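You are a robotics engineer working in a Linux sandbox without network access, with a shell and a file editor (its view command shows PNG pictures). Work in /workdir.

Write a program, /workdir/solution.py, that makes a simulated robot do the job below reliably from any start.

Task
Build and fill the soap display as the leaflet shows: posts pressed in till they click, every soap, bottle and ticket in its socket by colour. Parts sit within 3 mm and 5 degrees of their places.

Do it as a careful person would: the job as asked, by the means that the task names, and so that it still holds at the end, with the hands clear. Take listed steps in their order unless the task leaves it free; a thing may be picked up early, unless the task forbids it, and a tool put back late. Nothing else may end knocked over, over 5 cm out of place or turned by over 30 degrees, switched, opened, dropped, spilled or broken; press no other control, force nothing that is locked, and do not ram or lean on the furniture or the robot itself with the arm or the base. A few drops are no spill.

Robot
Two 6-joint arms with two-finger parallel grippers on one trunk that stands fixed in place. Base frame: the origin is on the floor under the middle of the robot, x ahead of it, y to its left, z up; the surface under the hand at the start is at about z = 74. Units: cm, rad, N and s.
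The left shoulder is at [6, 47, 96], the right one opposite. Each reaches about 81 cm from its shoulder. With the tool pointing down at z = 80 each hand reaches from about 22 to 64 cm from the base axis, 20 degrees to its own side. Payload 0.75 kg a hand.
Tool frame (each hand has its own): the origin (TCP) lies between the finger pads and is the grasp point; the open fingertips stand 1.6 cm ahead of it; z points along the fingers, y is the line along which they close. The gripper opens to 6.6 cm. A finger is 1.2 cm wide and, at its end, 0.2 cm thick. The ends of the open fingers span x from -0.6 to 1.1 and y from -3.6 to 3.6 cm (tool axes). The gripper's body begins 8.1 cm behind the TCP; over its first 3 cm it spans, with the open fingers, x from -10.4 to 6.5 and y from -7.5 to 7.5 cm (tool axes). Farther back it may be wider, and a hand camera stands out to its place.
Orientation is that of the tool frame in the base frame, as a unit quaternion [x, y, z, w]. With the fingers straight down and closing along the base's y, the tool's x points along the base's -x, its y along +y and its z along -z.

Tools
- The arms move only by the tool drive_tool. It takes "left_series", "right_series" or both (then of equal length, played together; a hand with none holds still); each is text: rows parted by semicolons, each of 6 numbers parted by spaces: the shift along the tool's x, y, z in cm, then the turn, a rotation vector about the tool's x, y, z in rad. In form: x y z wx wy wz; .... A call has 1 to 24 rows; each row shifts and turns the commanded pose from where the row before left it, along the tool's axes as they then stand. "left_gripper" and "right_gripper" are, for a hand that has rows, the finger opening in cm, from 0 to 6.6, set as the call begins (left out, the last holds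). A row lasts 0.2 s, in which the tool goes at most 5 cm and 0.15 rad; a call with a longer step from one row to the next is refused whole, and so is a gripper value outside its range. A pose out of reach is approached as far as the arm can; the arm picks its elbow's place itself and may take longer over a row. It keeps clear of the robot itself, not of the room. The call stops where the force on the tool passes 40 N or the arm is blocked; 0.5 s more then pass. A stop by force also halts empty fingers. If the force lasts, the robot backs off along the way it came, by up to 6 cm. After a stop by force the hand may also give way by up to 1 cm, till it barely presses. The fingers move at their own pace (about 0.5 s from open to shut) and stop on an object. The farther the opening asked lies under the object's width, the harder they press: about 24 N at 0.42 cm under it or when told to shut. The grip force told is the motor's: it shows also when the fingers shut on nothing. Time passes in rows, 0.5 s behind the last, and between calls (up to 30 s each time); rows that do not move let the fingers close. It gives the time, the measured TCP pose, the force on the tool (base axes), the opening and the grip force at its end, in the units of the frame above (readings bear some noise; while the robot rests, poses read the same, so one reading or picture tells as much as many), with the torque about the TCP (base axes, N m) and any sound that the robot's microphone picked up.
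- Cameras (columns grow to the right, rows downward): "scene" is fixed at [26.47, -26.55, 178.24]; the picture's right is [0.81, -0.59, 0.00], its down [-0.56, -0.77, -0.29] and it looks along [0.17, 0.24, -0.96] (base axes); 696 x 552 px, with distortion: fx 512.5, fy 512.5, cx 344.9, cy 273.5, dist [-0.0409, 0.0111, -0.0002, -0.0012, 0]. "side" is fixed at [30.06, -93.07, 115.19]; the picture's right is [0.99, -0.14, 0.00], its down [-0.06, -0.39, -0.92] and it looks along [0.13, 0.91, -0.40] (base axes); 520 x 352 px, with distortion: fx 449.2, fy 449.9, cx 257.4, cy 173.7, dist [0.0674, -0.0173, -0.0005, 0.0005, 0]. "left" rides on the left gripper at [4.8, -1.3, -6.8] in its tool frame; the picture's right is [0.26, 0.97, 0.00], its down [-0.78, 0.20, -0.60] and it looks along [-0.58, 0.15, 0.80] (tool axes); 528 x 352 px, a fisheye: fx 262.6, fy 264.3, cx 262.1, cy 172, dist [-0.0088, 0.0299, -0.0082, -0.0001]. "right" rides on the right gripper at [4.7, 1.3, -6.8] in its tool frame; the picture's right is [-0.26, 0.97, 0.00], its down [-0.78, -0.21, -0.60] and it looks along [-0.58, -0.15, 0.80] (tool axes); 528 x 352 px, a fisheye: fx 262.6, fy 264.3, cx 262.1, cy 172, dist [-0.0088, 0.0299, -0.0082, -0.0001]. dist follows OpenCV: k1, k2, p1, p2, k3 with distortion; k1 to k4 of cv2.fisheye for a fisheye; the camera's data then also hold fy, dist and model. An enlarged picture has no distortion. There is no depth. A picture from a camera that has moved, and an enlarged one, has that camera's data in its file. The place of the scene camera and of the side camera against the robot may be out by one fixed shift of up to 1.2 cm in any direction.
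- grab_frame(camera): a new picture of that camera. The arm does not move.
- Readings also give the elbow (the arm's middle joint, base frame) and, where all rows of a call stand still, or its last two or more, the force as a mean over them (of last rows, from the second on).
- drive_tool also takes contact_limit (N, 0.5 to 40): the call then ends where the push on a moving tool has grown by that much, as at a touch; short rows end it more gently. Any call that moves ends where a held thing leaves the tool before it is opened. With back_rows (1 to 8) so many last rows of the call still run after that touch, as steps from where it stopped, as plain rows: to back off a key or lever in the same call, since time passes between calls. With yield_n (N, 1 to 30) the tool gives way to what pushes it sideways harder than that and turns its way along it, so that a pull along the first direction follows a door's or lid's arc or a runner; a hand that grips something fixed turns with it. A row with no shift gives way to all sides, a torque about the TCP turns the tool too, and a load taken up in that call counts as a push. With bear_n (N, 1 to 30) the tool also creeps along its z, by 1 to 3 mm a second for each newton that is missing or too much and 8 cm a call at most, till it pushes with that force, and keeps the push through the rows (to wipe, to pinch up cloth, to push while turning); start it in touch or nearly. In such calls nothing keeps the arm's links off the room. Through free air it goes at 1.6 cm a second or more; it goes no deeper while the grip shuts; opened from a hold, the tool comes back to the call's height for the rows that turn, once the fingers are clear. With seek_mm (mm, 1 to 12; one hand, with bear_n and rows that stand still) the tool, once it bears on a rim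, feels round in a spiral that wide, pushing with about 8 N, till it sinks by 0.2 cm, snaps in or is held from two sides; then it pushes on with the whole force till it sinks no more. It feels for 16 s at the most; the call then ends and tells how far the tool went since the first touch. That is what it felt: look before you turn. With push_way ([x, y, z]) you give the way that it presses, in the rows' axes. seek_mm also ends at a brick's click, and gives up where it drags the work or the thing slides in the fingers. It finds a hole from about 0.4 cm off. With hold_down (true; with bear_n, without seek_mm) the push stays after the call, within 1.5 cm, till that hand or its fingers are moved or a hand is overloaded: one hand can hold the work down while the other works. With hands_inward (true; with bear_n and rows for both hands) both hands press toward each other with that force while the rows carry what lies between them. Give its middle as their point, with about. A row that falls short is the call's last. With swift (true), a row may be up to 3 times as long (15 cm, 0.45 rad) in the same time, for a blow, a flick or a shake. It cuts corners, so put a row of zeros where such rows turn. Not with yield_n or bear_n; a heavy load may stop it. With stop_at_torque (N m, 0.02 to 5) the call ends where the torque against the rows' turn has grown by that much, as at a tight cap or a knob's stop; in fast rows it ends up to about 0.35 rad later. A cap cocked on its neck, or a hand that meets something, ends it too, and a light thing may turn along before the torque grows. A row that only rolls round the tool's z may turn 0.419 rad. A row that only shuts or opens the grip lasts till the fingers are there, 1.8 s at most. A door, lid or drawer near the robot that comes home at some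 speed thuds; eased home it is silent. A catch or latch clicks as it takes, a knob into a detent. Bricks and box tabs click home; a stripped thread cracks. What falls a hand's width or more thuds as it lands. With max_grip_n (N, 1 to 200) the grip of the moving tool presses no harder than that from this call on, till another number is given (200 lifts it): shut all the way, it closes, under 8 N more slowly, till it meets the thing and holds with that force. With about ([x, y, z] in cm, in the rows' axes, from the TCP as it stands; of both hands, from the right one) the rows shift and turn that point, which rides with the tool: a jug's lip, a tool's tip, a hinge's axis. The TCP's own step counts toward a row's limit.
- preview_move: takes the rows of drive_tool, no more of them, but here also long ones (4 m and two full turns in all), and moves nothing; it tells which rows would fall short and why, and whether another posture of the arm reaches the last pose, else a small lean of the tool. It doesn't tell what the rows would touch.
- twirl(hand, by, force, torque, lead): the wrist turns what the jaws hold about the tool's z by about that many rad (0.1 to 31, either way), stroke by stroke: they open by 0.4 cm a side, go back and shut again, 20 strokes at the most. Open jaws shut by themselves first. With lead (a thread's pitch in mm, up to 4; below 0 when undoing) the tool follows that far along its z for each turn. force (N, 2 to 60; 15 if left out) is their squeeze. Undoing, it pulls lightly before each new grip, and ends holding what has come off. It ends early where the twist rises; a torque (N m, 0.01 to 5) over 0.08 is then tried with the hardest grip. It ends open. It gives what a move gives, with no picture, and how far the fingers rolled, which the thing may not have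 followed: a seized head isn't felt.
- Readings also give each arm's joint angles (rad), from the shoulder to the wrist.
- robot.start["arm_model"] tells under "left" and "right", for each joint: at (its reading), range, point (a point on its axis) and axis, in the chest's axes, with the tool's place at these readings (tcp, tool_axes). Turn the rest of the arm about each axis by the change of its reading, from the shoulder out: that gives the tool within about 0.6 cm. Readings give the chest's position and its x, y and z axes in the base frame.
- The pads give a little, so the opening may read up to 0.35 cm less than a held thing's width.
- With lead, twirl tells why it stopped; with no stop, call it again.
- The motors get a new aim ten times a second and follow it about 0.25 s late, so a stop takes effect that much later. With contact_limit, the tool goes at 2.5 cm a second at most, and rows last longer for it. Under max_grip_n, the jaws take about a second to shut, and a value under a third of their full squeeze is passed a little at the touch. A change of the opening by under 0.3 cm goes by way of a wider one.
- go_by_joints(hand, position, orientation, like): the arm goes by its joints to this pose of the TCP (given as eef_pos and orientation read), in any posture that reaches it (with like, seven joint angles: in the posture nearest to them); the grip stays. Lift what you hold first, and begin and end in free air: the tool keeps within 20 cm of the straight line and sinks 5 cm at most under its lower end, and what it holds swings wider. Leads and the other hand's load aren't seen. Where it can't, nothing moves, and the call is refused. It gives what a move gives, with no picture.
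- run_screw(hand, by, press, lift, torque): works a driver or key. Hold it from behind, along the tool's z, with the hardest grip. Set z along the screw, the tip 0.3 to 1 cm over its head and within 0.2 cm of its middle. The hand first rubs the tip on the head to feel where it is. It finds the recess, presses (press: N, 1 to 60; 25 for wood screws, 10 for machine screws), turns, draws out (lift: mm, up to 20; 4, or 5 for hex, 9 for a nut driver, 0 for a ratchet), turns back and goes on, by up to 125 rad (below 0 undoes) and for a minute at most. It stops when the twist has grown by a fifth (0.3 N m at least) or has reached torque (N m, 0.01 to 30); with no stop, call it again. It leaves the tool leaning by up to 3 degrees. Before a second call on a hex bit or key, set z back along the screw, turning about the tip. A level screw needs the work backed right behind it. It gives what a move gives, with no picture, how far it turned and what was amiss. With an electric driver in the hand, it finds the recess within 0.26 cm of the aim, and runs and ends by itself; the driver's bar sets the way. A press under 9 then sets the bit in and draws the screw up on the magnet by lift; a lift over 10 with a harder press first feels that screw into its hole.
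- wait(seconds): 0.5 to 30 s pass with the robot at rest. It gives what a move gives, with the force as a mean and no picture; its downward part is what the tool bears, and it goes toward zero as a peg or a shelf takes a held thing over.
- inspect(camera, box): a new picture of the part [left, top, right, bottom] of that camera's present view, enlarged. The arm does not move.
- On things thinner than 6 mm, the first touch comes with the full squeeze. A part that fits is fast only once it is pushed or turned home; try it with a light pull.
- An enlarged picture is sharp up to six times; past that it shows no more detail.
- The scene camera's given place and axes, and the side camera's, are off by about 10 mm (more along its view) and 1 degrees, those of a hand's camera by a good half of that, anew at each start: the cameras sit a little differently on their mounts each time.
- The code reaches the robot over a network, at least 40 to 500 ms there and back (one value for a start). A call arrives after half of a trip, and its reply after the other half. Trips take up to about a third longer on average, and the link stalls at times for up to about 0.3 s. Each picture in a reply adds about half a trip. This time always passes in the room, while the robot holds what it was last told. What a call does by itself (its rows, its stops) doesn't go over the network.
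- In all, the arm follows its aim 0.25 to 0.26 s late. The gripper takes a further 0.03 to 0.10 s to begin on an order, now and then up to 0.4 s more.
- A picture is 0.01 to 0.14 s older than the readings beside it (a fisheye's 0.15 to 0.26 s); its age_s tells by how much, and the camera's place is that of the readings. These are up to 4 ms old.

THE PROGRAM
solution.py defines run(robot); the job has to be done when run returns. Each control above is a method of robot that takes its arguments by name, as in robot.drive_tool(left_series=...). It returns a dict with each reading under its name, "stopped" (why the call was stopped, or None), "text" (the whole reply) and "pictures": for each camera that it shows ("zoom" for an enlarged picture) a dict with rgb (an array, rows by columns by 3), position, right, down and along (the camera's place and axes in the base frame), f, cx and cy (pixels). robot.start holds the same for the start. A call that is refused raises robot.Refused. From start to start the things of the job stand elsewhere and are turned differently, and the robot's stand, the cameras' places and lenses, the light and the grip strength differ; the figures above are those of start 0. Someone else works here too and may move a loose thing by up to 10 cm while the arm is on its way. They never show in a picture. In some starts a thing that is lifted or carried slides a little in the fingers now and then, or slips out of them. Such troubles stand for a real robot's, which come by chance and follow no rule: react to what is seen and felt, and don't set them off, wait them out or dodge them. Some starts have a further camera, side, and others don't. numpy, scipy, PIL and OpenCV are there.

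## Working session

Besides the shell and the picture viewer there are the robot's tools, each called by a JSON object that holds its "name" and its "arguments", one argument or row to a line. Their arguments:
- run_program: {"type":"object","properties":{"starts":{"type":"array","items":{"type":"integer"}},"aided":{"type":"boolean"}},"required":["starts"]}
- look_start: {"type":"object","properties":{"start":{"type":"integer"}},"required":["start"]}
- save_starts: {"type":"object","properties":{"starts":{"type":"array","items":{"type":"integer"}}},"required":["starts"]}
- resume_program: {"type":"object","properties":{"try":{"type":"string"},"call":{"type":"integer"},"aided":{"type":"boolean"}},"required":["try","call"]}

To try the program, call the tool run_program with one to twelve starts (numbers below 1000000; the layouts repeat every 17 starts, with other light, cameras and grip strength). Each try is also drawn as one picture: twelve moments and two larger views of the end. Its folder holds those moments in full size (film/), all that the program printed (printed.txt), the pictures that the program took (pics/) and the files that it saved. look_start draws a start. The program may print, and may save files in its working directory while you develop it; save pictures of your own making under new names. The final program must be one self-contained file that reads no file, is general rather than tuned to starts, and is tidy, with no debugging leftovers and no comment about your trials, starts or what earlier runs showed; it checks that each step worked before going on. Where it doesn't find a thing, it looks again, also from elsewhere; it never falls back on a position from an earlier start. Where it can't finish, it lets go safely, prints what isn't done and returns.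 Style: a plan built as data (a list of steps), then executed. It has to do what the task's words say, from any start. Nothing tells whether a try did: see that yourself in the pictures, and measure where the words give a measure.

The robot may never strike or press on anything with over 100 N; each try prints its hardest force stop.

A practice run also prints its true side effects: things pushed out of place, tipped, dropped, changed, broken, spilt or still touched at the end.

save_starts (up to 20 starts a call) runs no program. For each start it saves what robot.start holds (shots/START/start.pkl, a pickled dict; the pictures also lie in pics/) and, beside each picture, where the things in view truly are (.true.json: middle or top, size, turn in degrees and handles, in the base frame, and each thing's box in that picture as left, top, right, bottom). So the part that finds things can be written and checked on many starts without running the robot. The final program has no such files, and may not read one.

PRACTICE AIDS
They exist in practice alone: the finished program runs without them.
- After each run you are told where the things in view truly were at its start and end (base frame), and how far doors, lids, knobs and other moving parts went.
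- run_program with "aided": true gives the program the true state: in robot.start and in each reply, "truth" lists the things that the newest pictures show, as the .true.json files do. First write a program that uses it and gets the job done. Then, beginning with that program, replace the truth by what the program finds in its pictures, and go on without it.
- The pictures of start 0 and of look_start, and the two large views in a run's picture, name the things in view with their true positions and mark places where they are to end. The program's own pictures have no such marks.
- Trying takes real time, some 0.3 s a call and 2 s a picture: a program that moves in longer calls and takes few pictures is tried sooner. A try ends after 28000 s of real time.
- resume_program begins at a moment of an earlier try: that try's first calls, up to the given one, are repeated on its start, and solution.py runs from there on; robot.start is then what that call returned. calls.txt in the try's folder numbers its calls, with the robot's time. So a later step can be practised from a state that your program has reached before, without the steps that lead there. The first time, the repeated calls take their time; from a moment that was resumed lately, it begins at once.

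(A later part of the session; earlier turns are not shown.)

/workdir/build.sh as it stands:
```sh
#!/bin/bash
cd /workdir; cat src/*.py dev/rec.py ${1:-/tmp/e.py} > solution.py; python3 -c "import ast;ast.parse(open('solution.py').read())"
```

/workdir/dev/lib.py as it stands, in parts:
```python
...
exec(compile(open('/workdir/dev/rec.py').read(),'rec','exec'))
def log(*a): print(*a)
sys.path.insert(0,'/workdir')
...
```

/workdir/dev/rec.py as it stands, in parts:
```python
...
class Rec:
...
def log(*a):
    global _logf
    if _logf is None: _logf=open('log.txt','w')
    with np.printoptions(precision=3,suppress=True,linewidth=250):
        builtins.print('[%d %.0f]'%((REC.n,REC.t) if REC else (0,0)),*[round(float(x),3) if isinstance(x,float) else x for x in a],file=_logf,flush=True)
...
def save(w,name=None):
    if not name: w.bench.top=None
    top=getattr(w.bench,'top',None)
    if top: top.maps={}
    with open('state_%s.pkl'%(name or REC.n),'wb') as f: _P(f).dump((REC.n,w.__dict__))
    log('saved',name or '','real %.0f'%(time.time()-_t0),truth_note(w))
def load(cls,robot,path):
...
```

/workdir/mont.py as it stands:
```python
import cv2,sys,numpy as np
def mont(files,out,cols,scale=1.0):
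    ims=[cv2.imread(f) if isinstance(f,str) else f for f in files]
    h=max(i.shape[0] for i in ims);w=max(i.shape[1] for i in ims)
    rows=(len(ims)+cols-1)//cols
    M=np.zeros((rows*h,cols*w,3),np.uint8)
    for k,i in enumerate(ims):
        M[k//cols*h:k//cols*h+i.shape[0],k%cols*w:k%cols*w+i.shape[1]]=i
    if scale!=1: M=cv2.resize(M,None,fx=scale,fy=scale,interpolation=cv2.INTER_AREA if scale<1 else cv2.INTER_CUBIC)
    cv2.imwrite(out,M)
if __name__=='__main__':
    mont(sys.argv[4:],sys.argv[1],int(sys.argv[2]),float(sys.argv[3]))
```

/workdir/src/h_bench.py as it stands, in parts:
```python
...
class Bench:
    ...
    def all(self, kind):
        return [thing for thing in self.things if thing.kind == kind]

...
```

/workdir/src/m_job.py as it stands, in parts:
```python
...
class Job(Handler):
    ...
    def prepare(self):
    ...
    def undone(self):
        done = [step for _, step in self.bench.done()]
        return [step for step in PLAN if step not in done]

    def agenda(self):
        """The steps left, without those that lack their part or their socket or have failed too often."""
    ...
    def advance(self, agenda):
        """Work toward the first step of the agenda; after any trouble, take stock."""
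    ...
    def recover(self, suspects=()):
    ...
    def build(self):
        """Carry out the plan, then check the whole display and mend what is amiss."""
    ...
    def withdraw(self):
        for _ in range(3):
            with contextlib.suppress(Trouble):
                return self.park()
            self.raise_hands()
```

```bash
cd /workdir && tail -1 runs/014_start179/calls.txt | cut -c1-100; cat >> dev/rec.py <<'EOF'
def print(*a): log('PRINT',*a)
def reload(robot,path):
    w=load(Job,robot,path)
    for k in('setbacks','actions','strokes'): w.__dict__.setdefault(k,Counter())
    w.__dict__.setdefault('arranged_for',None);w.bench.__dict__.setdefault('missing',[])
    return w
def finish(w,fn):
    try: fn()
    except Exception: log(traceback.format_exc())
    try:
        w.withdraw();log('DONE; undone:',[(s.paint,s.kind) for s in w.undone()])
    except Exception: log(traceback.format_exc())
EOF
cat > dev/full.py <<'EOF'
def run(robot):
    w=Job(Rec(robot))
    def go(): w.prepare();save(w,'cal');w.build()
    finish(w,go)
EOF
sed -i 's/^def log(\*a): print(\*a)/print=builtins.print\ndef log(*a): print(*a)\ndef snap(*a): pass/' dev/lib.py
cat > /tmp/e.py <<'EOF'
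def run(robot):
    w=reload(robot,'/workdir/runs/014_start179/state_cal.pkl')
    def go():
        while len(w.bench.seated)<1: w.advance(w.agenda())
        w.recover(w.bench.all('support')+w.bench.all('soap')[:1]+w.bench.all('bottle')[-1:]+w.bench.all('ticket')[:1]+w.bench.all('post')[:1])
    finish(w,go)
EOF
./build.sh
```

```text
75 109.4 s inspect
```

{"name": "resume_program", "arguments": {
  "try": "014_start179",
  "call": 75
}}

```text
start 179: the program ran to its end; ended at 254 s after 114 calls; force stops 0; side effects: none; picture: runs/016_start179/film.png
truly, at the start (base frame, cm): display base middle [49.8, 3.4, 75.1], turned 98.0 degrees; shelf support middle [34.9, -37.9, 74.6], turned 76.0 degrees; shelf support middle [50.4, -34.8, 74.6], turned 117.0 degrees; bottle shelf middle [31.8, -0.5, 74.9], turned 77.0 degrees; header board middle [58.0, -28.0, 77.9], turned -90.0 degrees; pink soap box middle [56.5, 28.1, 77.3], turned 82.0 degrees; pink price ticket middle [36.7, 22.5, 76.1], turned -90.0 degrees; yellow soap box middle [29.7, 43.5, 77.3], turned -19.0 degrees; yellow price ticket middle [48.1, 22.5, 76.1], turned -90.0 degrees; green soap box middle [41.2, 31.9, 77.3], turned -130.0 degrees; green price ticket middle [40.5, 22.5, 76.1], turned -90.0 degrees; blue soap box middle [30.4, 29.2, 77.3], turned 166.0 degrees; blue price ticket middle [32.9, 22.5, 76.1], turned -90.0 degrees; purple soap box middle [49.8, 30.2, 77.3], turned -51.0 degrees; purple price ticket middle [44.3, 22.5, 76.1], turned -90.0 degrees; orange hand wash bottle middle [44.6, 39.7, 78.6], turned -80.0 degrees
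truly, at the end (base frame, cm): display base middle [46.3, -0.3, 75.1], turned 81.0 degrees; shelf support middle [41.9, -12.0, 78.9], turned 81.0 degrees; shelf support middle [50.4, -34.8, 74.6], turned 117.0 degrees; bottle shelf middle [31.8, -0.5, 74.9], turned 77.0 degrees; header board middle [58.0, -28.0, 77.9], turned -90.0 degrees; pink soap box middle [56.5, 28.1, 77.3], turned 82.0 degrees; pink price ticket middle [36.7, 22.5, 76.1], turned -90.0 degrees; yellow soap box middle [29.7, 43.5, 77.3], turned -19.0 degrees; yellow price ticket middle [48.1, 22.5, 76.1], turned -90.0 degrees; green soap box middle [41.2, 31.9, 77.3], turned -130.0 degrees; green price ticket middle [40.5, 22.5, 76.1], turned -90.0 degrees; blue soap box middle [30.4, 29.2, 77.3], turned 166.0 degrees; blue price ticket middle [32.9, 22.5, 76.1], turned -90.0 degrees; purple soap box middle [49.8, 30.2, 77.3], turned -51.0 degrees; purple price ticket middle [44.3, 22.5, 76.1], turned -90.0 degrees; orange hand wash bottle middle [44.6, 39.7, 78.6], turned -80.0 degrees
```

```bash
cd /workdir && dev/lg 016_start179 | cut -c1-260
```

```text
[75 0] rehearsed [49.214 4.06] 98.917 [] 10.142 15.517
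[75 0] rehearsed [46.14 .144] 80.569 ['r'] 10.761 10.842
[75 0] === slide right arm [-13.9 -2.9 -.3] [-3.075 -3.916 -.32]
[79 119] sight wood base .988 [-.089 -.035 -.]
[81 123] shut [.13 .01 .01] 1.22 1.22
[82 125] behind [.3 -.76 -.07 -.01 . -.02] [11. 12. -7.] 1.23
[83 126] behind [-.07 -.41 -.08 -.01 .01 -.03] [9. 12. -.] 1.23
[84 127] behind [.14 -.17 -.08 -.01 .01 -.02] [10. 14. -.] 1.22
[89 132] slid: to plan [-.505 .152 .018] to felt [-.002 .023 -.] .91
[89 132] saved real 144 
[89 132] rehearsed [45.635 .296] 81.626 [] 5.702 5.686
[89 132] === carry wood support (-12.3, 2.6, 0 right arm .422 pad [-.5 . 3.] dir [.9 . -.5]
[91 139] look left arm 500 hidden .0 dist 29.695 [.7 -.6 -.4]
[94 143] sight wood support .975 [.107 .129 .]
[96 147] shut [.06 -.01 -.16] 5.1 5.2
[103 154] measure [[.98, 62.], [.55, 73.], [.56, 45.]] base [146, 110, 83] [.117 -.034 -.] sd [.05 .06 .02]
[103 154] gauge .939 pad [-.58 . 2.8] turn [-. . -.] off [.04 .29 2.59 . . -.] 5.09
[104 156] hover [-.38 .02 -.12 -. .01 .] [-6. -2. 4.]
[105 157] hover [-.08 .1 -.05 . . .01] [-6. -2. 4.]
[106 159] hover [.11 -.08 -.07 . . -.] [-6. -2. 4.]
[109 161] sink .05 .04 1.15 11| .06 .12 1.14 12| .10 .22 1.14 15| 
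[114 163] measure [[.95, 60.], [.53, 70.], [.59, 65.]] base [144, 111, 78] [-.081 .016 -.001] sd [.05 .06 .02]
[114 163] gauge .909 pad [-.59 -.05 2.86] turn [. .05 .01] off [-.2 -.19 2.09 . .05 -.] 5.1
[115 165] hover [.08 .05 -.01 -. -. -.] [-3. -1. 4.]
[119 168] sink .04 .03 .91 6| .04 -.00 .34 5| .03 .02 .05 6| .05 .07 .05 11| 
[123 169] measure [[.96, 45.], [.56, 61.], [.78, 61.]] base [105, 86, 80] [.023 -.018 .] sd [.05 .06 .02]
[123 169] gauge .9 pad [-.59 -.05 2.86] turn [. .02 -.] off [.01 -.06 .01 -. .01 -.01] 5.1
[128 173] measure [[.95, 62.], [.59, 69.], [.85, 81.]] base [183, 85, 84] [-.039 -.016 .] sd [.05 .06 .02]
[128 173] verify wood support [.02 -.06 .01 -. . -.01] .912
[128 173] saved real 213 
[138 181] stock: lost wood support 0
[138 181] stock: lost pink soap 0
[138 181] stock: lost white bottle 0
[138 181] stock: lost white post 0
[138 181] stock: lost pink ticket 0
[138 181] stock: lost blue ticket .54
[138 181] stock: seated wood support .6
[140 186] look left arm 500 hidden .0 dist 30.5 [-.5 -.5 -.7]
[142 190] look right arm 500 hidden .0 dist 24.209 [.7 .5 -.6]
[145 190] measure [[.74, 83.], [.66, 76.], [.73, 69.]] base [71, 134, 84] [-.039 -.02 -.] sd [.06 .06 .02]
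[145 190] verify wood support [.04 -.04 -.05 . . .01] .722
[146 195] look left arm 166 hidden .0 dist 43.439 [. -.9 -.4]
[147 197] look right arm 500 hidden .0 dist 24.904 [.7 .2 -.7]
[150 197] find wood support [.73 .67 .08 .11 .75 .68] [50.3 -34.4 74.6] [-.47 .88 .]
[152 202] look left arm 500 hidden .0 dist 22.115 [.2 -.2 -.9]
[154 206] look right arm 278 hidden .0 dist 37.297 [-.1 .8 -.6]
[157 206] find pink soap [.91 .85 .32 .26 .09 .04 .91 .85] [55.6 28.9 77.3] [-. -. 1.]
[158 210] look left arm 500 hidden .0 dist 27.815 [.7 -.1 -.7]
[160 214] look right arm 60 hidden .0 dist 53.558 [-. .9 -.4]
[163 214] find white bottle [.08 .02] [43.1 43.8 75.6] [-1. .04 .]
[164 216] look left arm 500 hidden .0 dist 27.697 [.6 -.4 -.7]
[165 218] look right arm 128 hidden .0 dist 42.899 [.1 .9 -.5]
[168 218] find white bottle [.68 .57 .74 .74] [37.2 40.5 77.3] [. -. 1.]
[171 229] look left arm 83 hidden .0 dist 57.819 [.8 -.1 -.6]
[173 234] look right arm 500 hidden .0 dist 22.158 [-.5 .6 -.7]
[176 234] find white post [.47 .58 .71 .66 .84 .78] [40.4 -18.2 74.7] [1. -.03 .]
[178 239] look left arm 500 hidden .067 dist 22.482 [-.4 -.2 -.9]
[180 242] look right arm 500 hidden .033 dist 34.538 [.1 .9 -.4]
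[182 242] find pink ticket [.7 .7 .34 .24 -.02 -.08 .04 -. .78 .71] [35.9 23. 76.1] [. . 1.]
[185 242] find blue ticket [.56 .53 .38 .53 .04 . .03 .02 .59 .53] [32.1 23. 76.1] [. . 1.]
[189 254] DONE; undone: [('wood', 'support', ('wood', 'shelf', ('white', 'post', ('white', 'post', ('teal', 'header', ('orange', 'bottle', ('white', 'bottle', ('white', 'bottle', ('orange', 'bottle', ('pink', 'soap', ('yellow', 'soap', ('green', 'soap', ('blue
```

```bash
cd /workdir && ./build.sh dev/full.py; df -h /workdir | tail -1; du -sh runs
```

```text
/dev/vda        252G  4.2G   78G   6% /
2.7G	runs
```

{"name": "run_program", "arguments": {
  "starts": [175,176,178,180,184,170,171,172,173,174,179,186],
  "aided": true
}}

```text
start 175: the program ran to its end; ended at 1348 s after 1041 calls; force stops 0; side effects: none; picture: runs/017_start175/film.png
truly, at the start (base frame, cm): display base middle [49.5, -3.5, 75.1], turned -90.0 degrees; shelf support middle [31.7, -38.6, 74.6], turned 111.0 degrees; shelf support middle [46.1, -37.9, 74.6], turned 73.0 degrees; bottle shelf middle [30.9, -1.0, 74.9], turned -94.0 degrees; header board middle [58.0, -33.0, 77.9], turned -90.0 degrees; pink soap box middle [51.2, 26.1, 77.3], turned 115.0 degrees; pink price ticket middle [36.7, 17.5, 76.1], turned -90.0 degrees; yellow soap box middle [30.3, 28.7, 77.3], turned -8.0 degrees; yellow price ticket middle [48.1, 17.5, 76.1], turned -90.0 degrees; green soap box middle [65.3, 3.1, 77.3], turned -133.0 degrees; green price ticket middle [40.5, 17.5, 76.1], turned -90.0 degrees; blue soap box middle [67.0, 9.6, 77.3], turned -128.0 degrees; blue price ticket middle [32.9, 17.5, 76.1], turned -90.0 degrees; purple soap box middle [45.3, 27.9, 77.3], turned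 -69.0 degrees; purple price ticket middle [44.3, 17.5, 76.1], turned -90.0 degrees; orange hand wash bottle middle [55.9, 37.7, 78.6], turned -90.0 degrees
truly, at the end (base frame, cm): display base middle [40.8, -2.6, 75.1], turned -164.0 degrees; shelf support middle [53.4, -1.6, 78.9], turned 16.0 degrees; shelf support middle [29.8, -8.6, 78.9], turned 16.0 degrees; bottle shelf middle [41.6, -5.1, 82.6], turned -164.0 degrees; header board middle [42.6, -9.0, 99.0], turned -164.0 degrees; pink soap box middle [50.8, 3.4, 78.3], turned 16.0 degrees; pink price ticket middle [49.6, 7.0, 76.7], turned 17.0 degrees; yellow soap box middle [45.4, 1.8, 78.3], turned -164.0 degrees; yellow price ticket middle [44.3, 5.4, 76.7], turned -163.0 degrees; green soap box middle [65.3, 3.1, 77.3], turned -133.0 degrees; green price ticket middle [38.9, 3.8, 76.7], turned 16.0 degrees; blue soap box middle [34.7, -1.4, 78.3], turned -164.0 degrees; blue price ticket middle [33.5, 2.2, 76.7], turned 16.0 degrees; purple soap box middle [29.3, -3.0, 78.3], turned -164.0 degrees; purple price ticket middle [28.1, 0.6, 76.7], turned -164.0 degrees; orange hand wash bottle middle [33.9, -7.4, 86.9], turned -53.0 degrees

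start 176: the program ran to its end; ended at 1950 s after 1661 calls; force stops 0; side effects: soap wash on the floor; picture: runs/017_start176/film.png
truly, at the start (base frame, cm): display base middle [52.7, -2.3, 75.1], turned -99.0 degrees; shelf support middle [32.7, -37.8, 74.6], turned 101.0 degrees; shelf support middle [49.5, -36.8, 74.6], turned 112.0 degrees; bottle shelf middle [31.9, -5.7, 74.9], turned -91.0 degrees; header board middle [58.0, -33.0, 77.9], turned -90.0 degrees; pink soap box middle [50.6, 28.9, 77.3], turned 102.0 degrees; pink price ticket middle [36.7, 17.5, 76.1], turned -90.0 degrees; yellow soap box middle [54.9, 17.5, 77.3], turned -133.0 degrees; yellow price ticket middle [48.1, 17.5, 76.1], turned -90.0 degrees; green soap box middle [58.8, 27.7, 77.3], turned -92.0 degrees; green price ticket middle [40.5, 17.5, 76.1], turned -90.0 degrees; blue soap box middle [29.1, 33.6, 77.3], turned 140.0 degrees; blue price ticket middle [32.9, 17.5, 76.1], turned -90.0 degrees; purple soap box middle [44.9, 32.9, 77.3], turned -136.0 degrees; purple price ticket middle [44.3, 17.5, 76.1], turned -90.0 degrees; orange hand wash bottle middle [42.5, 25.6, 78.6], turned -173.0 degrees
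truly, at the end (base frame, cm): display base middle [39.8, 4.2, 75.1], turned -179.0 degrees; shelf support middle [52.2, 1.7, 78.9], turned 1.0 degrees; shelf support middle [27.6, 1.4, 78.9], turned 1.0 degrees; bottle shelf middle [39.9, 1.5, 82.6], turned -179.0 degrees; header board middle [39.8, -2.4, 99.0], turned -179.0 degrees; pink soap box middle [51.0, 7.2, 78.3], turned 2.0 degrees; pink price ticket middle [50.9, 11.0, 76.7], turned 0.0 degrees; yellow soap box middle [45.4, 7.1, 78.3], turned -180.0 degrees; yellow price ticket middle [45.3, 10.9, 76.7], turned -179.0 degrees; green soap box middle [39.8, 7.1, 78.3], turned -179.0 degrees; green price ticket middle [39.8, 10.9, 76.7], turned -179.0 degrees; blue soap box middle [34.1, 7.0, 78.3], turned -179.0 degrees; blue price ticket middle [34.1, 10.8, 76.7], turned 0.0 degrees; purple soap box middle [28.5, 7.0, 78.3], turned 0.0 degrees; purple price ticket middle [28.5, 10.8, 76.7], turned -180.0 degrees; orange hand wash bottle middle [47.9, 1.6, 86.9], turned 85.0 degrees

start 178: the program ran to its end; ended at 2569 s after 1814 calls; force stops 0; side effects: none; picture: runs/017_start178/film.png
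truly, at the start (base frame, cm): display base middle [49.3, -1.6, 75.1], turned -84.0 degrees; shelf support middle [33.3, -41.9, 74.6], turned 110.0 degrees; shelf support middle [46.9, -40.0, 74.6], turned 109.0 degrees; bottle shelf middle [32.5, -1.3, 74.9], turned -93.0 degrees; header board middle [58.0, -33.0, 77.9], turned -90.0 degrees; pink soap box middle [56.2, 27.9, 77.3], turned 171.0 degrees; pink price ticket middle [36.7, 17.5, 76.1], turned -90.0 degrees; yellow soap box middle [37.9, 28.8, 77.3], turned -40.0 degrees; yellow price ticket middle [48.1, 17.5, 76.1], turned -90.0 degrees; green soap box middle [57.2, 18.7, 77.3], turned -26.0 degrees; green price ticket middle [40.5, 17.5, 76.1], turned -90.0 degrees; blue soap box middle [28.9, 26.0, 77.3], turned -58.0 degrees; blue price ticket middle [32.9, 17.5, 76.1], turned -90.0 degrees; purple soap box middle [50.0, 29.6, 77.3], turned -110.0 degrees; purple price ticket middle [44.3, 17.5, 76.1], turned -90.0 degrees; orange hand wash bottle middle [45.0, 37.6, 78.6], turned -110.0 degrees
truly, at the end (base frame, cm): display base middle [44.4, -4.1, 75.1], turned -121.0 degrees; shelf support middle [40.4, -16.0, 78.9], turned 59.0 degrees; shelf support middle [53.0, 5.1, 78.9], turned 59.0 degrees; bottle shelf middle [46.7, -5.5, 82.6], turned -121.0 degrees; header board middle [50.1, -7.5, 99.0], turned -121.0 degrees; pink soap box middle [47.8, 7.0, 78.3], turned -121.0 degrees; pink price ticket middle [44.5, 9.0, 76.7], turned 59.0 degrees; yellow soap box middle [44.9, 2.2, 78.3], turned 59.0 degrees; yellow price ticket middle [41.6, 4.2, 76.7], turned -121.0 degrees; green soap box middle [42.0, -2.6, 78.3], turned -121.0 degrees; green price ticket middle [38.8, 18.1, 75.6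], turned -86.0 degrees; blue soap box middle [39.1, -7.4, 78.3], turned 59.0 degrees; blue price ticket middle [35.8, -5.4, 76.7], turned 59.0 degrees; purple soap box middle [36.2, -12.1, 78.3], turned -121.0 degrees; purple price ticket middle [32.9, -10.2, 76.7], turned -121.0 degrees; orange hand wash bottle middle [50.8, 1.4, 86.9], turned -36.0 degrees

start 180: the program ran to its end; ended at 1863 s after 1346 calls; force stops 0; side effects: none; picture: runs/017_start180/film.png
truly, at the start (base frame, cm): display base middle [52.3, -3.2, 75.1], turned -99.0 degrees; shelf support middle [30.9, -41.3, 74.6], turned 108.0 degrees; shelf support middle [50.8, -39.2, 74.6], turned 75.0 degrees; bottle shelf middle [32.2, -0.2, 74.9], turned -84.0 degrees; header board middle [58.0, -33.0, 77.9], turned -90.0 degrees; pink soap box middle [48.9, 29.4, 77.3], turned 169.0 degrees; pink price ticket middle [36.7, 17.5, 76.1], turned -90.0 degrees; yellow soap box middle [29.0, 31.5, 77.3], turned -8.0 degrees; yellow price ticket middle [48.1, 17.5, 76.1], turned -90.0 degrees; green soap box middle [60.3, 37.8, 77.3], turned -94.0 degrees; green price ticket middle [40.5, 17.5, 76.1], turned -90.0 degrees; blue soap box middle [52.6, 16.7, 77.3], turned 139.0 degrees; blue price ticket middle [32.9, 17.5, 76.1], turned -90.0 degrees; purple soap box middle [59.5, 17.5, 77.3], turned 39.0 degrees; purple price ticket middle [44.3, 17.5, 76.1], turned -90.0 degrees; orange hand wash bottle middle [53.4, 38.8, 78.6], turned -162.0 degrees
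truly, at the end (base frame, cm): display base middle [39.8, 2.0, 75.1], turned -169.0 degrees; shelf support middle [52.3, 1.8, 78.9], turned 11.0 degrees; shelf support middle [28.2, -3.0, 78.9], turned 11.0 degrees; bottle shelf middle [40.2, -0.6, 82.6], turned -168.0 degrees; header board middle [41.0, -4.5, 99.0], turned -169.0 degrees; pink soap box middle [50.2, 7.1, 78.3], turned -169.0 degrees; pink price ticket middle [49.5, 10.7, 76.7], turned 11.0 degrees; yellow soap box middle [44.8, 5.9, 78.3], turned -169.0 degrees; yellow price ticket middle [44.0, 9.7, 76.7], turned -169.0 degrees; green soap box middle [39.3, 4.8, 78.3], turned -169.0 degrees; green price ticket middle [38.5, 8.5, 76.7], turned -169.0 degrees; blue soap box middle [33.8, 3.8, 78.3], turned 11.0 degrees; blue price ticket middle [27.2, 16.8, 74.2], turned -84.0 degrees; purple soap box middle [28.3, 2.6, 78.3], turned 11.0 degrees; purple price ticket middle [27.5, 6.4, 76.7], turned -169.0 degrees; orange hand wash bottle middle [48.1, 1.1, 86.9], turned 179.0 degrees

start 184: the program ran to its end; ended at 4135 s after 2554 calls; force stops 0; side effects: none; picture: runs/017_start184/film.png
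truly, at the start (base frame, cm): display base middle [48.7, -3.8, 75.1], turned -91.0 degrees; shelf support middle [34.1, -42.8, 74.6], turned 130.0 degrees; shelf support middle [52.0, -38.3, 74.6], turned 84.0 degrees; bottle shelf middle [32.2, -4.1, 74.9], turned -88.0 degrees; header board middle [58.0, -33.0, 77.9], turned -90.0 degrees; pink soap box middle [57.2, 24.5, 77.3], turned -78.0 degrees; pink price ticket middle [36.7, 17.5, 76.1], turned -90.0 degrees; yellow soap box middle [59.4, 17.9, 77.3], turned 56.0 degrees; yellow price ticket middle [48.1, 17.5, 76.1], turned -90.0 degrees; green soap box middle [48.8, 25.9, 77.3], turned -139.0 degrees; green price ticket middle [40.5, 17.5, 76.1], turned -90.0 degrees; blue soap box middle [40.3, 29.3, 77.3], turned -124.0 degrees; blue price ticket middle [32.9, 17.5, 76.1], turned -90.0 degrees; purple soap box middle [53.2, 17.7, 77.3], turned 41.0 degrees; purple price ticket middle [44.3, 17.5, 76.1], turned -90.0 degrees; orange hand wash bottle middle [50.8, 33.3, 78.6], turned -3.0 degrees
truly, at the end (base frame, cm): display base middle [43.3, -2.3, 75.1], turned -92.0 degrees; shelf support middle [47.0, -14.7, 78.8], turned 76.0 degrees; shelf support middle [49.4, 8.7, 78.8], turned 63.0 degrees; bottle shelf middle [58.2, -12.4, 74.9], turned -109.0 degrees; header board middle [49.9, -2.4, 99.0], turned -91.0 degrees; pink soap box middle [40.8, 8.9, 78.3], turned -92.0 degrees; pink price ticket middle [37.0, 9.0, 76.7], turned 88.0 degrees; yellow soap box middle [40.6, 3.3, 78.3], turned 89.0 degrees; yellow price ticket middle [36.8, 3.4, 76.7], turned -92.0 degrees; green soap box middle [40.5, -2.2, 78.3], turned 88.0 degrees; green price ticket middle [36.7, -2.1, 76.7], turned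 -92.0 degrees; blue soap box middle [40.3, -7.9, 78.3], turned 88.0 degrees; blue price ticket middle [36.5, -7.8, 76.7], turned 88.0 degrees; purple soap box middle [40.1, -13.5, 78.3], turned 89.0 degrees; purple price ticket middle [36.3, -13.4, 76.7], turned -92.0 degrees; orange hand wash bottle middle [50.8, 33.3, 78.6], turned -3.0 degrees

start 170: the program ran to its end; ended at 1434 s after 1266 calls; force stops 0; side effects: none; picture: runs/017_start170/film.png
truly, at the start (base frame, cm): display base middle [50.8, -6.7, 75.1], turned -87.0 degrees; shelf support middle [35.2, -40.3, 74.6], turned 117.0 degrees; shelf support middle [45.7, -45.1, 74.6], turned 84.0 degrees; bottle shelf middle [33.6, -6.9, 74.9], turned 97.0 degrees; header board middle [58.0, -38.0, 77.9], turned -90.0 degrees; pink soap box middle [43.2, 24.6, 77.3], turned -72.0 degrees; pink price ticket middle [36.7, 12.5, 76.1], turned -90.0 degrees; yellow soap box middle [33.3, 23.4, 77.3], turned 20.0 degrees; yellow price ticket middle [48.1, 12.5, 76.1], turned -90.0 degrees; green soap box middle [56.2, 20.0, 77.3], turned 130.0 degrees; green price ticket middle [40.5, 12.5, 76.1], turned -90.0 degrees; blue soap box middle [63.4, 5.3, 77.3], turned -116.0 degrees; blue price ticket middle [32.9, 12.5, 76.1], turned -90.0 degrees; purple soap box middle [49.8, 25.5, 77.3], turned 37.0 degrees; purple price ticket middle [44.3, 12.5, 76.1], turned -90.0 degrees; orange hand wash bottle middle [62.4, 27.2, 78.6], turned 4.0 degrees
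truly, at the end (base frame, cm): display base middle [42.4, -6.9, 75.1], turned -168.0 degrees; shelf support middle [55.0, -6.8, 78.9], turned 12.0 degrees; shelf support middle [31.0, -12.1, 78.9], turned 12.0 degrees; bottle shelf middle [43.0, -9.5, 82.6], turned 12.0 degrees; header board middle [43.7, -13.3, 99.0], turned -168.0 degrees; pink soap box middle [52.8, -1.7, 78.3], turned -168.0 degrees; pink price ticket middle [52.0, 2.0, 76.7], turned -168.0 degrees; yellow soap box middle [47.4, -2.9, 78.3], turned 12.0 degrees; yellow price ticket middle [46.5, 0.8, 76.7], turned -168.0 degrees; green soap box middle [41.9, -4.0, 78.3], turned 12.0 degrees; green price ticket middle [41.0, -0.3, 76.7], turned -168.0 degrees; blue soap box middle [36.3, -5.3, 78.3], turned -168.0 degrees; blue price ticket middle [35.5, -1.6, 76.7], turned 12.0 degrees; purple soap box middle [30.8, -6.5, 78.3], turned 12.0 degrees; purple price ticket middle [30.1, -2.7, 76.7], turned -168.0 degrees; orange hand wash bottle middle [35.2, -11.3, 86.9], turned 38.0 degrees

start 171: the program ran to its end; ended at 2491 s after 2224 calls; force stops 0; side effects: none; picture: runs/017_start171/film.png
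truly, at the start (base frame, cm): display base middle [52.9, -9.6, 75.1], turned -96.0 degrees; shelf support middle [35.0, -42.9, 74.6], turned 92.0 degrees; shelf support middle [55.4, -46.2, 74.6], turned 75.0 degrees; bottle shelf middle [36.0, -10.3, 74.9], turned -87.0 degrees; header board middle [63.0, -38.0, 77.9], turned -90.0 degrees; pink soap box middle [59.7, 16.3, 77.3], turned 165.0 degrees; pink price ticket middle [41.7, 12.5, 76.1], turned -90.0 degrees; yellow soap box middle [31.8, 10.5, 77.3], turned -71.0 degrees; yellow price ticket middle [53.1, 12.5, 76.1], turned -90.0 degrees; green soap box middle [66.7, 24.6, 77.3], turned -49.0 degrees; green price ticket middle [45.5, 12.5, 76.1], turned -90.0 degrees; blue soap box middle [56.3, 23.0, 77.3], turned 98.0 degrees; blue price ticket middle [37.9, 12.5, 76.1], turned -90.0 degrees; purple soap box middle [66.3, 9.1, 77.3], turned -57.0 degrees; purple price ticket middle [49.3, 12.5, 76.1], turned -90.0 degrees; orange hand wash bottle middle [51.8, 34.0, 78.6], turned 101.0 degrees
truly, at the end (base frame, cm): display base middle [41.7, -8.8, 75.1], turned -119.0 degrees; shelf support middle [38.1, -20.9, 78.9], turned 61.0 degrees; shelf support middle [49.9, 0.7, 78.9], turned 61.0 degrees; bottle shelf middle [44.1, -10.1, 82.6], turned -119.0 degrees; header board middle [47.5, -11.9, 99.0], turned -119.0 degrees; pink soap box middle [44.6, 2.3, 78.3], turned 61.0 degrees; pink price ticket middle [41.3, 4.2, 76.7], turned -119.0 degrees; yellow soap box middle [41.9, -2.5, 78.3], turned -120.0 degrees; yellow price ticket middle [38.5, -0.7, 76.7], turned -119.0 degrees; green soap box middle [39.2, -7.5, 78.3], turned 61.0 degrees; green price ticket middle [35.8, -5.7, 76.7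], turned -119.0 degrees; blue soap box middle [36.4, -12.4, 78.3], turned 61.0 degrees; blue price ticket middle [33.1, -10.6, 76.7], turned -119.0 degrees; purple soap box middle [33.8, -17.3, 78.3], turned -118.0 degrees; purple price ticket middle [30.4, -15.4, 76.7], turned 62.0 degrees; orange hand wash bottle middle [48.0, -3.1, 86.9], turned 161.0 degrees

start 172: the program ran to its end; ended at 1757 s after 1241 calls; force stops 0; side effects: none; picture: runs/017_start172/film.png
truly, at the start (base frame, cm): display base middle [52.5, 3.3, 75.1], turned -95.0 degrees; shelf support middle [35.0, -32.9, 74.6], turned 78.0 degrees; shelf support middle [52.3, -31.2, 74.6], turned 99.0 degrees; bottle shelf middle [29.7, 2.6, 74.9], turned -88.0 degrees; header board middle [58.0, -28.0, 77.9], turned -90.0 degrees; pink soap box middle [59.3, 36.5, 77.3], turned -168.0 degrees; pink price ticket middle [36.7, 22.5, 76.1], turned -90.0 degrees; yellow soap box middle [39.9, 29.8, 77.3], turned -124.0 degrees; yellow price ticket middle [48.1, 22.5, 76.1], turned -90.0 degrees; green soap box middle [55.6, 26.8, 77.3], turned 162.0 degrees; green price ticket middle [40.5, 22.5, 76.1], turned -90.0 degrees; blue soap box middle [34.1, 32.8, 77.3], turned 68.0 degrees; blue price ticket middle [32.9, 22.5, 76.1], turned -90.0 degrees; purple soap box middle [41.4, 36.3, 77.3], turned 92.0 degrees; purple price ticket middle [44.3, 22.5, 76.1], turned -90.0 degrees; orange hand wash bottle middle [51.4, 34.2, 78.6], turned 170.0 degrees
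truly, at the end (base frame, cm): display base middle [43.5, 1.7, 75.1], turned -104.0 degrees; shelf support middle [49.0, 13.0, 78.9], turned -104.0 degrees; shelf support middle [42.9, -10.8, 78.9], turned 76.0 degrees; bottle shelf middle [45.9, 1.0, 82.6], turned -104.0 degrees; header board middle [49.9, 0.2, 99.0], turned -104.0 degrees; pink soap box middle [43.5, 13.3, 78.3], turned -104.0 degrees; pink price ticket middle [39.8, 14.2, 76.7], turned 76.0 degrees; yellow soap box middle [42.1, 7.9, 78.3], turned 76.0 degrees; yellow price ticket middle [38.4, 8.8, 76.7], turned -104.0 degrees; green soap box middle [40.7, 2.5, 78.3], turned -104.0 degrees; green price ticket middle [37.0, 3.3, 76.7], turned -104.0 degrees; blue soap box middle [39.3, -3.0, 78.3], turned -104.0 degrees; blue price ticket middle [35.6, -2.0, 76.7], turned 76.0 degrees; purple soap box middle [37.9, -8.5, 78.3], turned -105.0 degrees; purple price ticket middle [34.2, -7.5, 76.7], turned -104.0 degrees; orange hand wash bottle middle [43.8, -6.7, 86.9], turned -144.0 degrees

start 173: the program ran to its end; ended at 2406 s after 1906 calls; force stops 0; side effects: none; picture: runs/017_start173/film.png
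truly, at the start (base frame, cm): display base middle [53.5, -4.0, 75.1], turned -90.0 degrees; shelf support middle [35.6, -38.8, 74.6], turned 74.0 degrees; shelf support middle [50.3, -39.7, 74.6], turned 72.0 degrees; bottle shelf middle [34.3, -2.3, 74.9], turned -91.0 degrees; header board middle [58.0, -33.0, 77.9], turned -90.0 degrees; pink soap box middle [65.2, 35.3, 77.3], turned -60.0 degrees; pink price ticket middle [36.7, 17.5, 76.1], turned -90.0 degrees; yellow soap box middle [29.3, 36.1, 77.3], turned -7.0 degrees; yellow price ticket middle [48.1, 17.5, 76.1], turned -90.0 degrees; green soap box middle [58.1, 18.6, 77.3], turned -121.0 degrees; green price ticket middle [40.5, 17.5, 76.1], turned -90.0 degrees; blue soap box middle [41.2, 9.2, 77.3], turned 83.0 degrees; blue price ticket middle [32.9, 17.5, 76.1], turned -90.0 degrees; purple soap box middle [62.6, 29.4, 77.3], turned -22.0 degrees; purple price ticket middle [44.3, 17.5, 76.1], turned -90.0 degrees; orange hand wash bottle middle [42.5, 35.4, 78.6], turned 135.0 degrees
truly, at the end (base frame, cm): display base middle [41.0, 2.8, 75.1], turned -176.0 degrees; shelf support middle [53.5, 1.0, 78.9], turned 4.0 degrees; shelf support middle [29.0, -0.5, 78.9], turned 4.0 degrees; bottle shelf middle [41.3, 0.2, 82.6], turned -177.0 degrees; header board middle [41.4, -3.7, 99.0], turned -176.0 degrees; pink soap box middle [53.3, 6.6, 78.8], turned -176.0 degrees; pink price ticket middle [51.8, 10.2, 76.7], turned 4.0 degrees; yellow soap box middle [46.4, 6.1, 78.3], turned 3.0 degrees; yellow price ticket middle [46.2, 9.9, 76.7], turned -176.0 degrees; green soap box middle [40.8, 5.7, 78.3], turned 4.0 degrees; green price ticket middle [40.6, 9.5, 76.7], turned 4.0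 degrees; blue soap box middle [35.3, 5.3, 78.3], turned -176.0 degrees; blue price ticket middle [35.0, 9.2, 76.7], turned 3.0 degrees; purple soap box middle [29.7, 5.0, 78.3], turned 4.0 degrees; purple price ticket middle [29.5, 8.8, 76.7], turned -176.0 degrees; orange hand wash bottle middle [49.3, 0.8, 86.9], turned 128.0 degrees

start 174: the program ran to its end; ended at 1400 s after 1039 calls; force stops 0; side effects: none; picture: runs/017_start174/film.png
truly, at the start (base frame, cm): display base middle [48.4, -0.9, 75.1], turned -90.0 degrees; shelf support middle [32.6, -40.9, 74.6], turned 91.0 degrees; shelf support middle [43.7, -39.8, 74.6], turned 70.0 degrees; bottle shelf middle [34.4, -5.0, 74.9], turned -88.0 degrees; header board middle [58.0, -33.0, 77.9], turned -90.0 degrees; pink soap box middle [28.1, 13.7, 77.3], turned 106.0 degrees; pink price ticket middle [36.7, 17.5, 76.1], turned -90.0 degrees; yellow soap box middle [47.4, 28.5, 77.3], turned 17.0 degrees; yellow price ticket middle [48.1, 17.5, 76.1], turned -90.0 degrees; green soap box middle [64.9, 28.7, 77.3], turned 70.0 degrees; green price ticket middle [40.5, 17.5, 76.1], turned -90.0 degrees; blue soap box middle [65.1, 17.3, 77.3], turned -178.0 degrees; blue price ticket middle [32.9, 17.5, 76.1], turned -90.0 degrees; purple soap box middle [27.0, -0.6, 77.3], turned 17.0 degrees; purple price ticket middle [44.3, 17.5, 76.1], turned -90.0 degrees; orange hand wash bottle middle [55.6, 26.7, 78.6], turned -138.0 degrees
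truly, at the end (base frame, cm): display base middle [44.7, -4.3, 75.1], turned -121.0 degrees; shelf support middle [40.6, -16.2, 78.9], turned 59.0 degrees; shelf support middle [53.2, 4.9, 78.9], turned -121.0 degrees; bottle shelf middle [46.8, -5.7, 82.6], turned -121.0 degrees; header board middle [50.3, -7.8, 99.0], turned -121.0 degrees; pink soap box middle [48.0, 6.6, 78.3], turned -121.0 degrees; pink price ticket middle [44.8, 8.7, 76.7], turned 59.0 degrees; yellow soap box middle [45.1, 1.9, 78.3], turned 59.0 degrees; yellow price ticket middle [41.8, 3.9, 76.7], turned -122.0 degrees; green soap box middle [42.2, -2.9, 78.3], turned 59.0 degrees; green price ticket middle [39.0, -0.9, 76.7], turned 59.0 degrees; blue soap box middle [39.3, -7.6, 78.3], turned 58.0 degrees; blue price ticket middle [36.0, -5.7, 76.7], turned 59.0 degrees; purple soap box middle [36.5, -12.4, 78.3], turned -121.0 degrees; purple price ticket middle [33.1, -10.5, 76.7], turned -121.0 degrees; orange hand wash bottle middle [42.7, -12.7, 86.9], turned -78.0 degrees

start 179: the program ran to its end; ended at 2715 s after 2522 calls; force stops 0; side effects: none; picture: runs/017_start179/film.png
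truly, at the start (base frame, cm): display base middle [49.8, 3.4, 75.1], turned 98.0 degrees; shelf support middle [34.9, -37.9, 74.6], turned 76.0 degrees; shelf support middle [50.4, -34.8, 74.6], turned 117.0 degrees; bottle shelf middle [31.8, -0.5, 74.9], turned 77.0 degrees; header board middle [58.0, -28.0, 77.9], turned -90.0 degrees; pink soap box middle [56.5, 28.1, 77.3], turned 82.0 degrees; pink price ticket middle [36.7, 22.5, 76.1], turned -90.0 degrees; yellow soap box middle [29.7, 43.5, 77.3], turned -19.0 degrees; yellow price ticket middle [48.1, 22.5, 76.1], turned -90.0 degrees; green soap box middle [41.2, 31.9, 77.3], turned -130.0 degrees; green price ticket middle [40.5, 22.5, 76.1], turned -90.0 degrees; blue soap box middle [30.4, 29.2, 77.3], turned 166.0 degrees; blue price ticket middle [32.9, 22.5, 76.1], turned -90.0 degrees; purple soap box middle [49.8, 30.2, 77.3], turned -51.0 degrees; purple price ticket middle [44.3, 22.5, 76.1], turned -90.0 degrees; orange hand wash bottle middle [44.6, 39.7, 78.6], turned -80.0 degrees
truly, at the end (base frame, cm): display base middle [37.8, 5.4, 75.1], turned 177.0 degrees; shelf support middle [25.4, 3.3, 78.9], turned -3.0 degrees; shelf support middle [49.9, 2.2, 78.9], turned 177.0 degrees; bottle shelf middle [37.7, 2.7, 82.6], turned 178.0 degrees; header board middle [58.0, -28.0, 77.9], turned -90.0 degrees; pink soap box middle [49.1, 7.7, 78.3], turned -3.0 degrees; pink price ticket middle [49.3, 11.5, 76.7], turned -3.0 degrees; yellow soap box middle [43.5, 7.9, 78.3], turned -3.0 degrees; yellow price ticket middle [43.7, 11.8, 76.7], turned 177.0 degrees; green soap box middle [38.0, 8.2, 78.3], turned -3.0 degrees; green price ticket middle [38.1, 12.0, 76.7], turned -3.0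 degrees; blue soap box middle [32.4, 8.5, 78.3], turned 177.0 degrees; blue price ticket middle [32.5, 12.3, 76.7], turned -3.0 degrees; purple soap box middle [26.8, 8.7, 78.3], turned 177.0 degrees; purple price ticket middle [27.0, 12.6, 76.7], turned 177.0 degrees; orange hand wash bottle middle [45.8, 2.4, 86.9], turned -64.0 degrees

start 186: the program ran to its end; ended at 2244 s after 1458 calls; force stops 1, the hardest at 44 N; side effects: none; picture: runs/017_start186/film.png
truly, at the start (base frame, cm): display base middle [44.3, -9.3, 75.1], turned -93.0 degrees; shelf support middle [30.6, -43.2, 74.6], turned 94.0 degrees; shelf support middle [43.3, -44.4, 74.6], turned 116.0 degrees; bottle shelf middle [28.8, -5.3, 74.9], turned -84.0 degrees; header board middle [53.0, -38.0, 77.9], turned -90.0 degrees; pink soap box middle [37.1, 30.9, 77.3], turned 40.0 degrees; pink price ticket middle [31.7, 12.5, 76.1], turned -90.0 degrees; yellow soap box middle [49.9, 9.4, 77.3], turned 178.0 degrees; yellow price ticket middle [43.1, 12.5, 76.1], turned -90.0 degrees; green soap box middle [54.6, 16.7, 77.3], turned 87.0 degrees; green price ticket middle [35.5, 12.5, 76.1], turned -90.0 degrees; blue soap box middle [55.5, 31.7, 77.3], turned -15.0 degrees; blue price ticket middle [27.9, 12.5, 76.1], turned -90.0 degrees; purple soap box middle [37.3, 21.7, 77.3], turned 1.0 degrees; purple price ticket middle [39.3, 12.5, 76.1], turned -90.0 degrees; orange hand wash bottle middle [46.4, 24.6, 78.6], turned 80.0 degrees
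truly, at the end (base frame, cm): display base middle [35.7, -1.4, 75.1], turned 178.0 degrees; shelf support middle [47.9, -4.5, 78.9], turned -2.0 degrees; shelf support middle [23.4, -3.6, 78.9], turned -2.0 degrees; bottle shelf middle [35.6, -4.1, 82.6], turned 178.0 degrees; header board middle [35.4, -8.0, 99.0], turned 178.0 degrees; pink soap box middle [47.1, 1.0, 78.3], turned -2.0 degrees; pink price ticket middle [47.2, 4.8, 76.7], turned -2.0 degrees; yellow soap box middle [23.1, 23.2, 77.3], turned 1.0 degrees; yellow price ticket middle [41.6, 5.0, 76.7], turned 178.0 degrees; green soap box middle [35.9, 1.4, 78.3], turned -2.0 degrees; green price ticket middle [35.9, 5.3, 76.7], turned -3.0 degrees; blue soap box middle [30.3, 1.6, 78.3], turned -3.0 degrees; blue price ticket middle [30.4, 5.4, 76.7], turned -2.0 degrees; purple soap box middle [24.6, 1.9, 78.3], turned -2.0 degrees; purple price ticket middle [24.8, 5.7, 76.7], turned 178.0 degrees; orange hand wash bottle middle [27.6, -3.9, 86.9], turned 118.0 degrees
```

```bash
cd /workdir; cat > dev/sm <<'EOF'
#!/bin/bash
for d in /workdir/runs/$1_start*; do echo "## $(basename $d) $(grep -o 'real [0-9]*' $d/log.txt | tail -1)"; grep -E "PRINT|Error|DONE|!!" $d/log.txt | sed -E 's/PRINT (Taking stock, as )?(the )?//; s/^\[([0-9]+) [0-9]+\]/\1/' | cut -c1-${2:-110} | awk '{k=$0;sub(/^[0-9]+ /,"",k); if(k==p){printf ",%s",$1}else{printf "\n  %s",$0};p=k}END{print ""}' | sed '/^$/d'; done
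EOF
chmod +x dev/sm; dev/sm 017
```

```text
## 017_start170 real 2481
  1255 DONE; undone: []
## 017_start171 real 4071
  496 white post does not go home.,722
  1105 orange bottle does not go home.,1290
  1760 green ticket has shifted too far in the fingers.
  1868 The white bottle is nowhere to be seen.,2210
  2214 DONE; undone: [('white', 'bottle')]
## 017_start172 real 2793
  1161 purple ticket does not go home.
  1231 DONE; undone: []
## 017_start173 real 3935
  100   !! go_by_joints stopped (right hand): the held thing left the tool; the commanded pose is now the measur
  102 wood support has slipped out of the fingers.
  162   !! drive_tool stopped in row 1 (right hand): the held thing left the tool; the commanded pose is now the
  164 wood support has slipped out of the fingers.
  226 fingers do not get round the wood support.
  765 teal header does not go home.,1035
  1239 white bottle is no longer where it was.
  1458   !! drive_tool stopped in row 6 (left hand): the held thing left the tool; the commanded pose is now the
  1460 yellow soap has slipped out of the fingers.
  1886 DONE; undone: []
## 017_start174 real 2233
  881 green ticket has shifted too far in the fingers.
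  1030 DONE; undone: []
## 017_start175 real 2355
  579 there is no way to bring the green soap to its seat.,596,611,627,644,654
  1030 DONE; undone: [('green', 'soap')]
## 017_start176 real 3288
  372 teal header does not seem to sit right.
  601   !! drive_tool stopped in row 14 (left hand): the held thing left the tool; the commanded pose is now the
  603 orange bottle does not go home.
  732 The orange bottle is nowhere to be seen.
  1372 green ticket does not go home.
  1449 The orange bottle is nowhere to be seen.,1645
  1649 DONE; undone: [('orange', 'bottle')]
## 017_start178 real 3734
  165 wood support is no longer where it was.
  298 white post does not seem to sit right.
  611 teal header does not go home.
  803 orange bottle is no longer where it was.,838
  1432 green ticket does not go home.
  1577 The green ticket is nowhere to be seen.,1803
  1806 DONE; undone: [('green', 'ticket')]
## 017_start179 real 4297
  239 white post has slipped out of the fingers.
  597 white post does not go home.,906,1226
  1266 white post is no longer where it was.
  1585 white post does not go home.
  1628 white post has slipped out of the fingers.
  1843   !! drive_tool stopped in row 6 (left hand): the held thing left the tool; the commanded pose is now the
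  1845 yellow soap has slipped out of the fingers.
  2306 blue ticket does not go home.
  2520 DONE; undone: [('white', 'post'), ('teal', 'header')]
## 017_start180 real 3023
  929 blue ticket does not go home.,1191
  1221 there is no way to bring the blue ticket to its seat.,1245,1263,1278
  1341 DONE; undone: [('blue', 'ticket')]
## 017_start184 real 5718
  102 fingers do not get round the wood support.
  341 base is not where the hand left it.
  532 The wood support is nowhere to be seen.,665
  733 The wood shelf is nowhere to be seen.
  738 wood base is no longer where it was.
  879 The wood support is nowhere to be seen.,1002
  1060 The wood shelf is nowhere to be seen.
  1090 wood base is no longer where it was.
  1241 The wood support is nowhere to be seen.
  1320 there is no way to bring the wood support to its seat.,1422
  1464 wood base is no longer where it was.,1505
  1540 there is no way to bring the wood support to its seat.,1577,1610,1646,1683,1718,1755
  2540 The wood support is nowhere to be seen.
  2549 DONE; undone: [('wood', 'support'), ('wood', 'support'), ('wood', 'shelf'), ('orange', 'bottle'), ('white
## 017_start186 real 3328
  187   !! go_by_joints stopped (right hand): the held thing left the tool; the commanded pose is now the measur
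  189 wood shelf has slipped out of the fingers.
  376   !! drive_tool stopped in row 3 (right hand): the force on the tool passed its limit at 44 N (the reading
  376 right arm was stopped (stopped in row 3 (right hand): the force on the tool passed its limit at 44 N (the 
  812 fingers do not get round the yellow soap.,861,909,955,1003,1050
  1447 DONE; undone: [('yellow', 'soap')]
```

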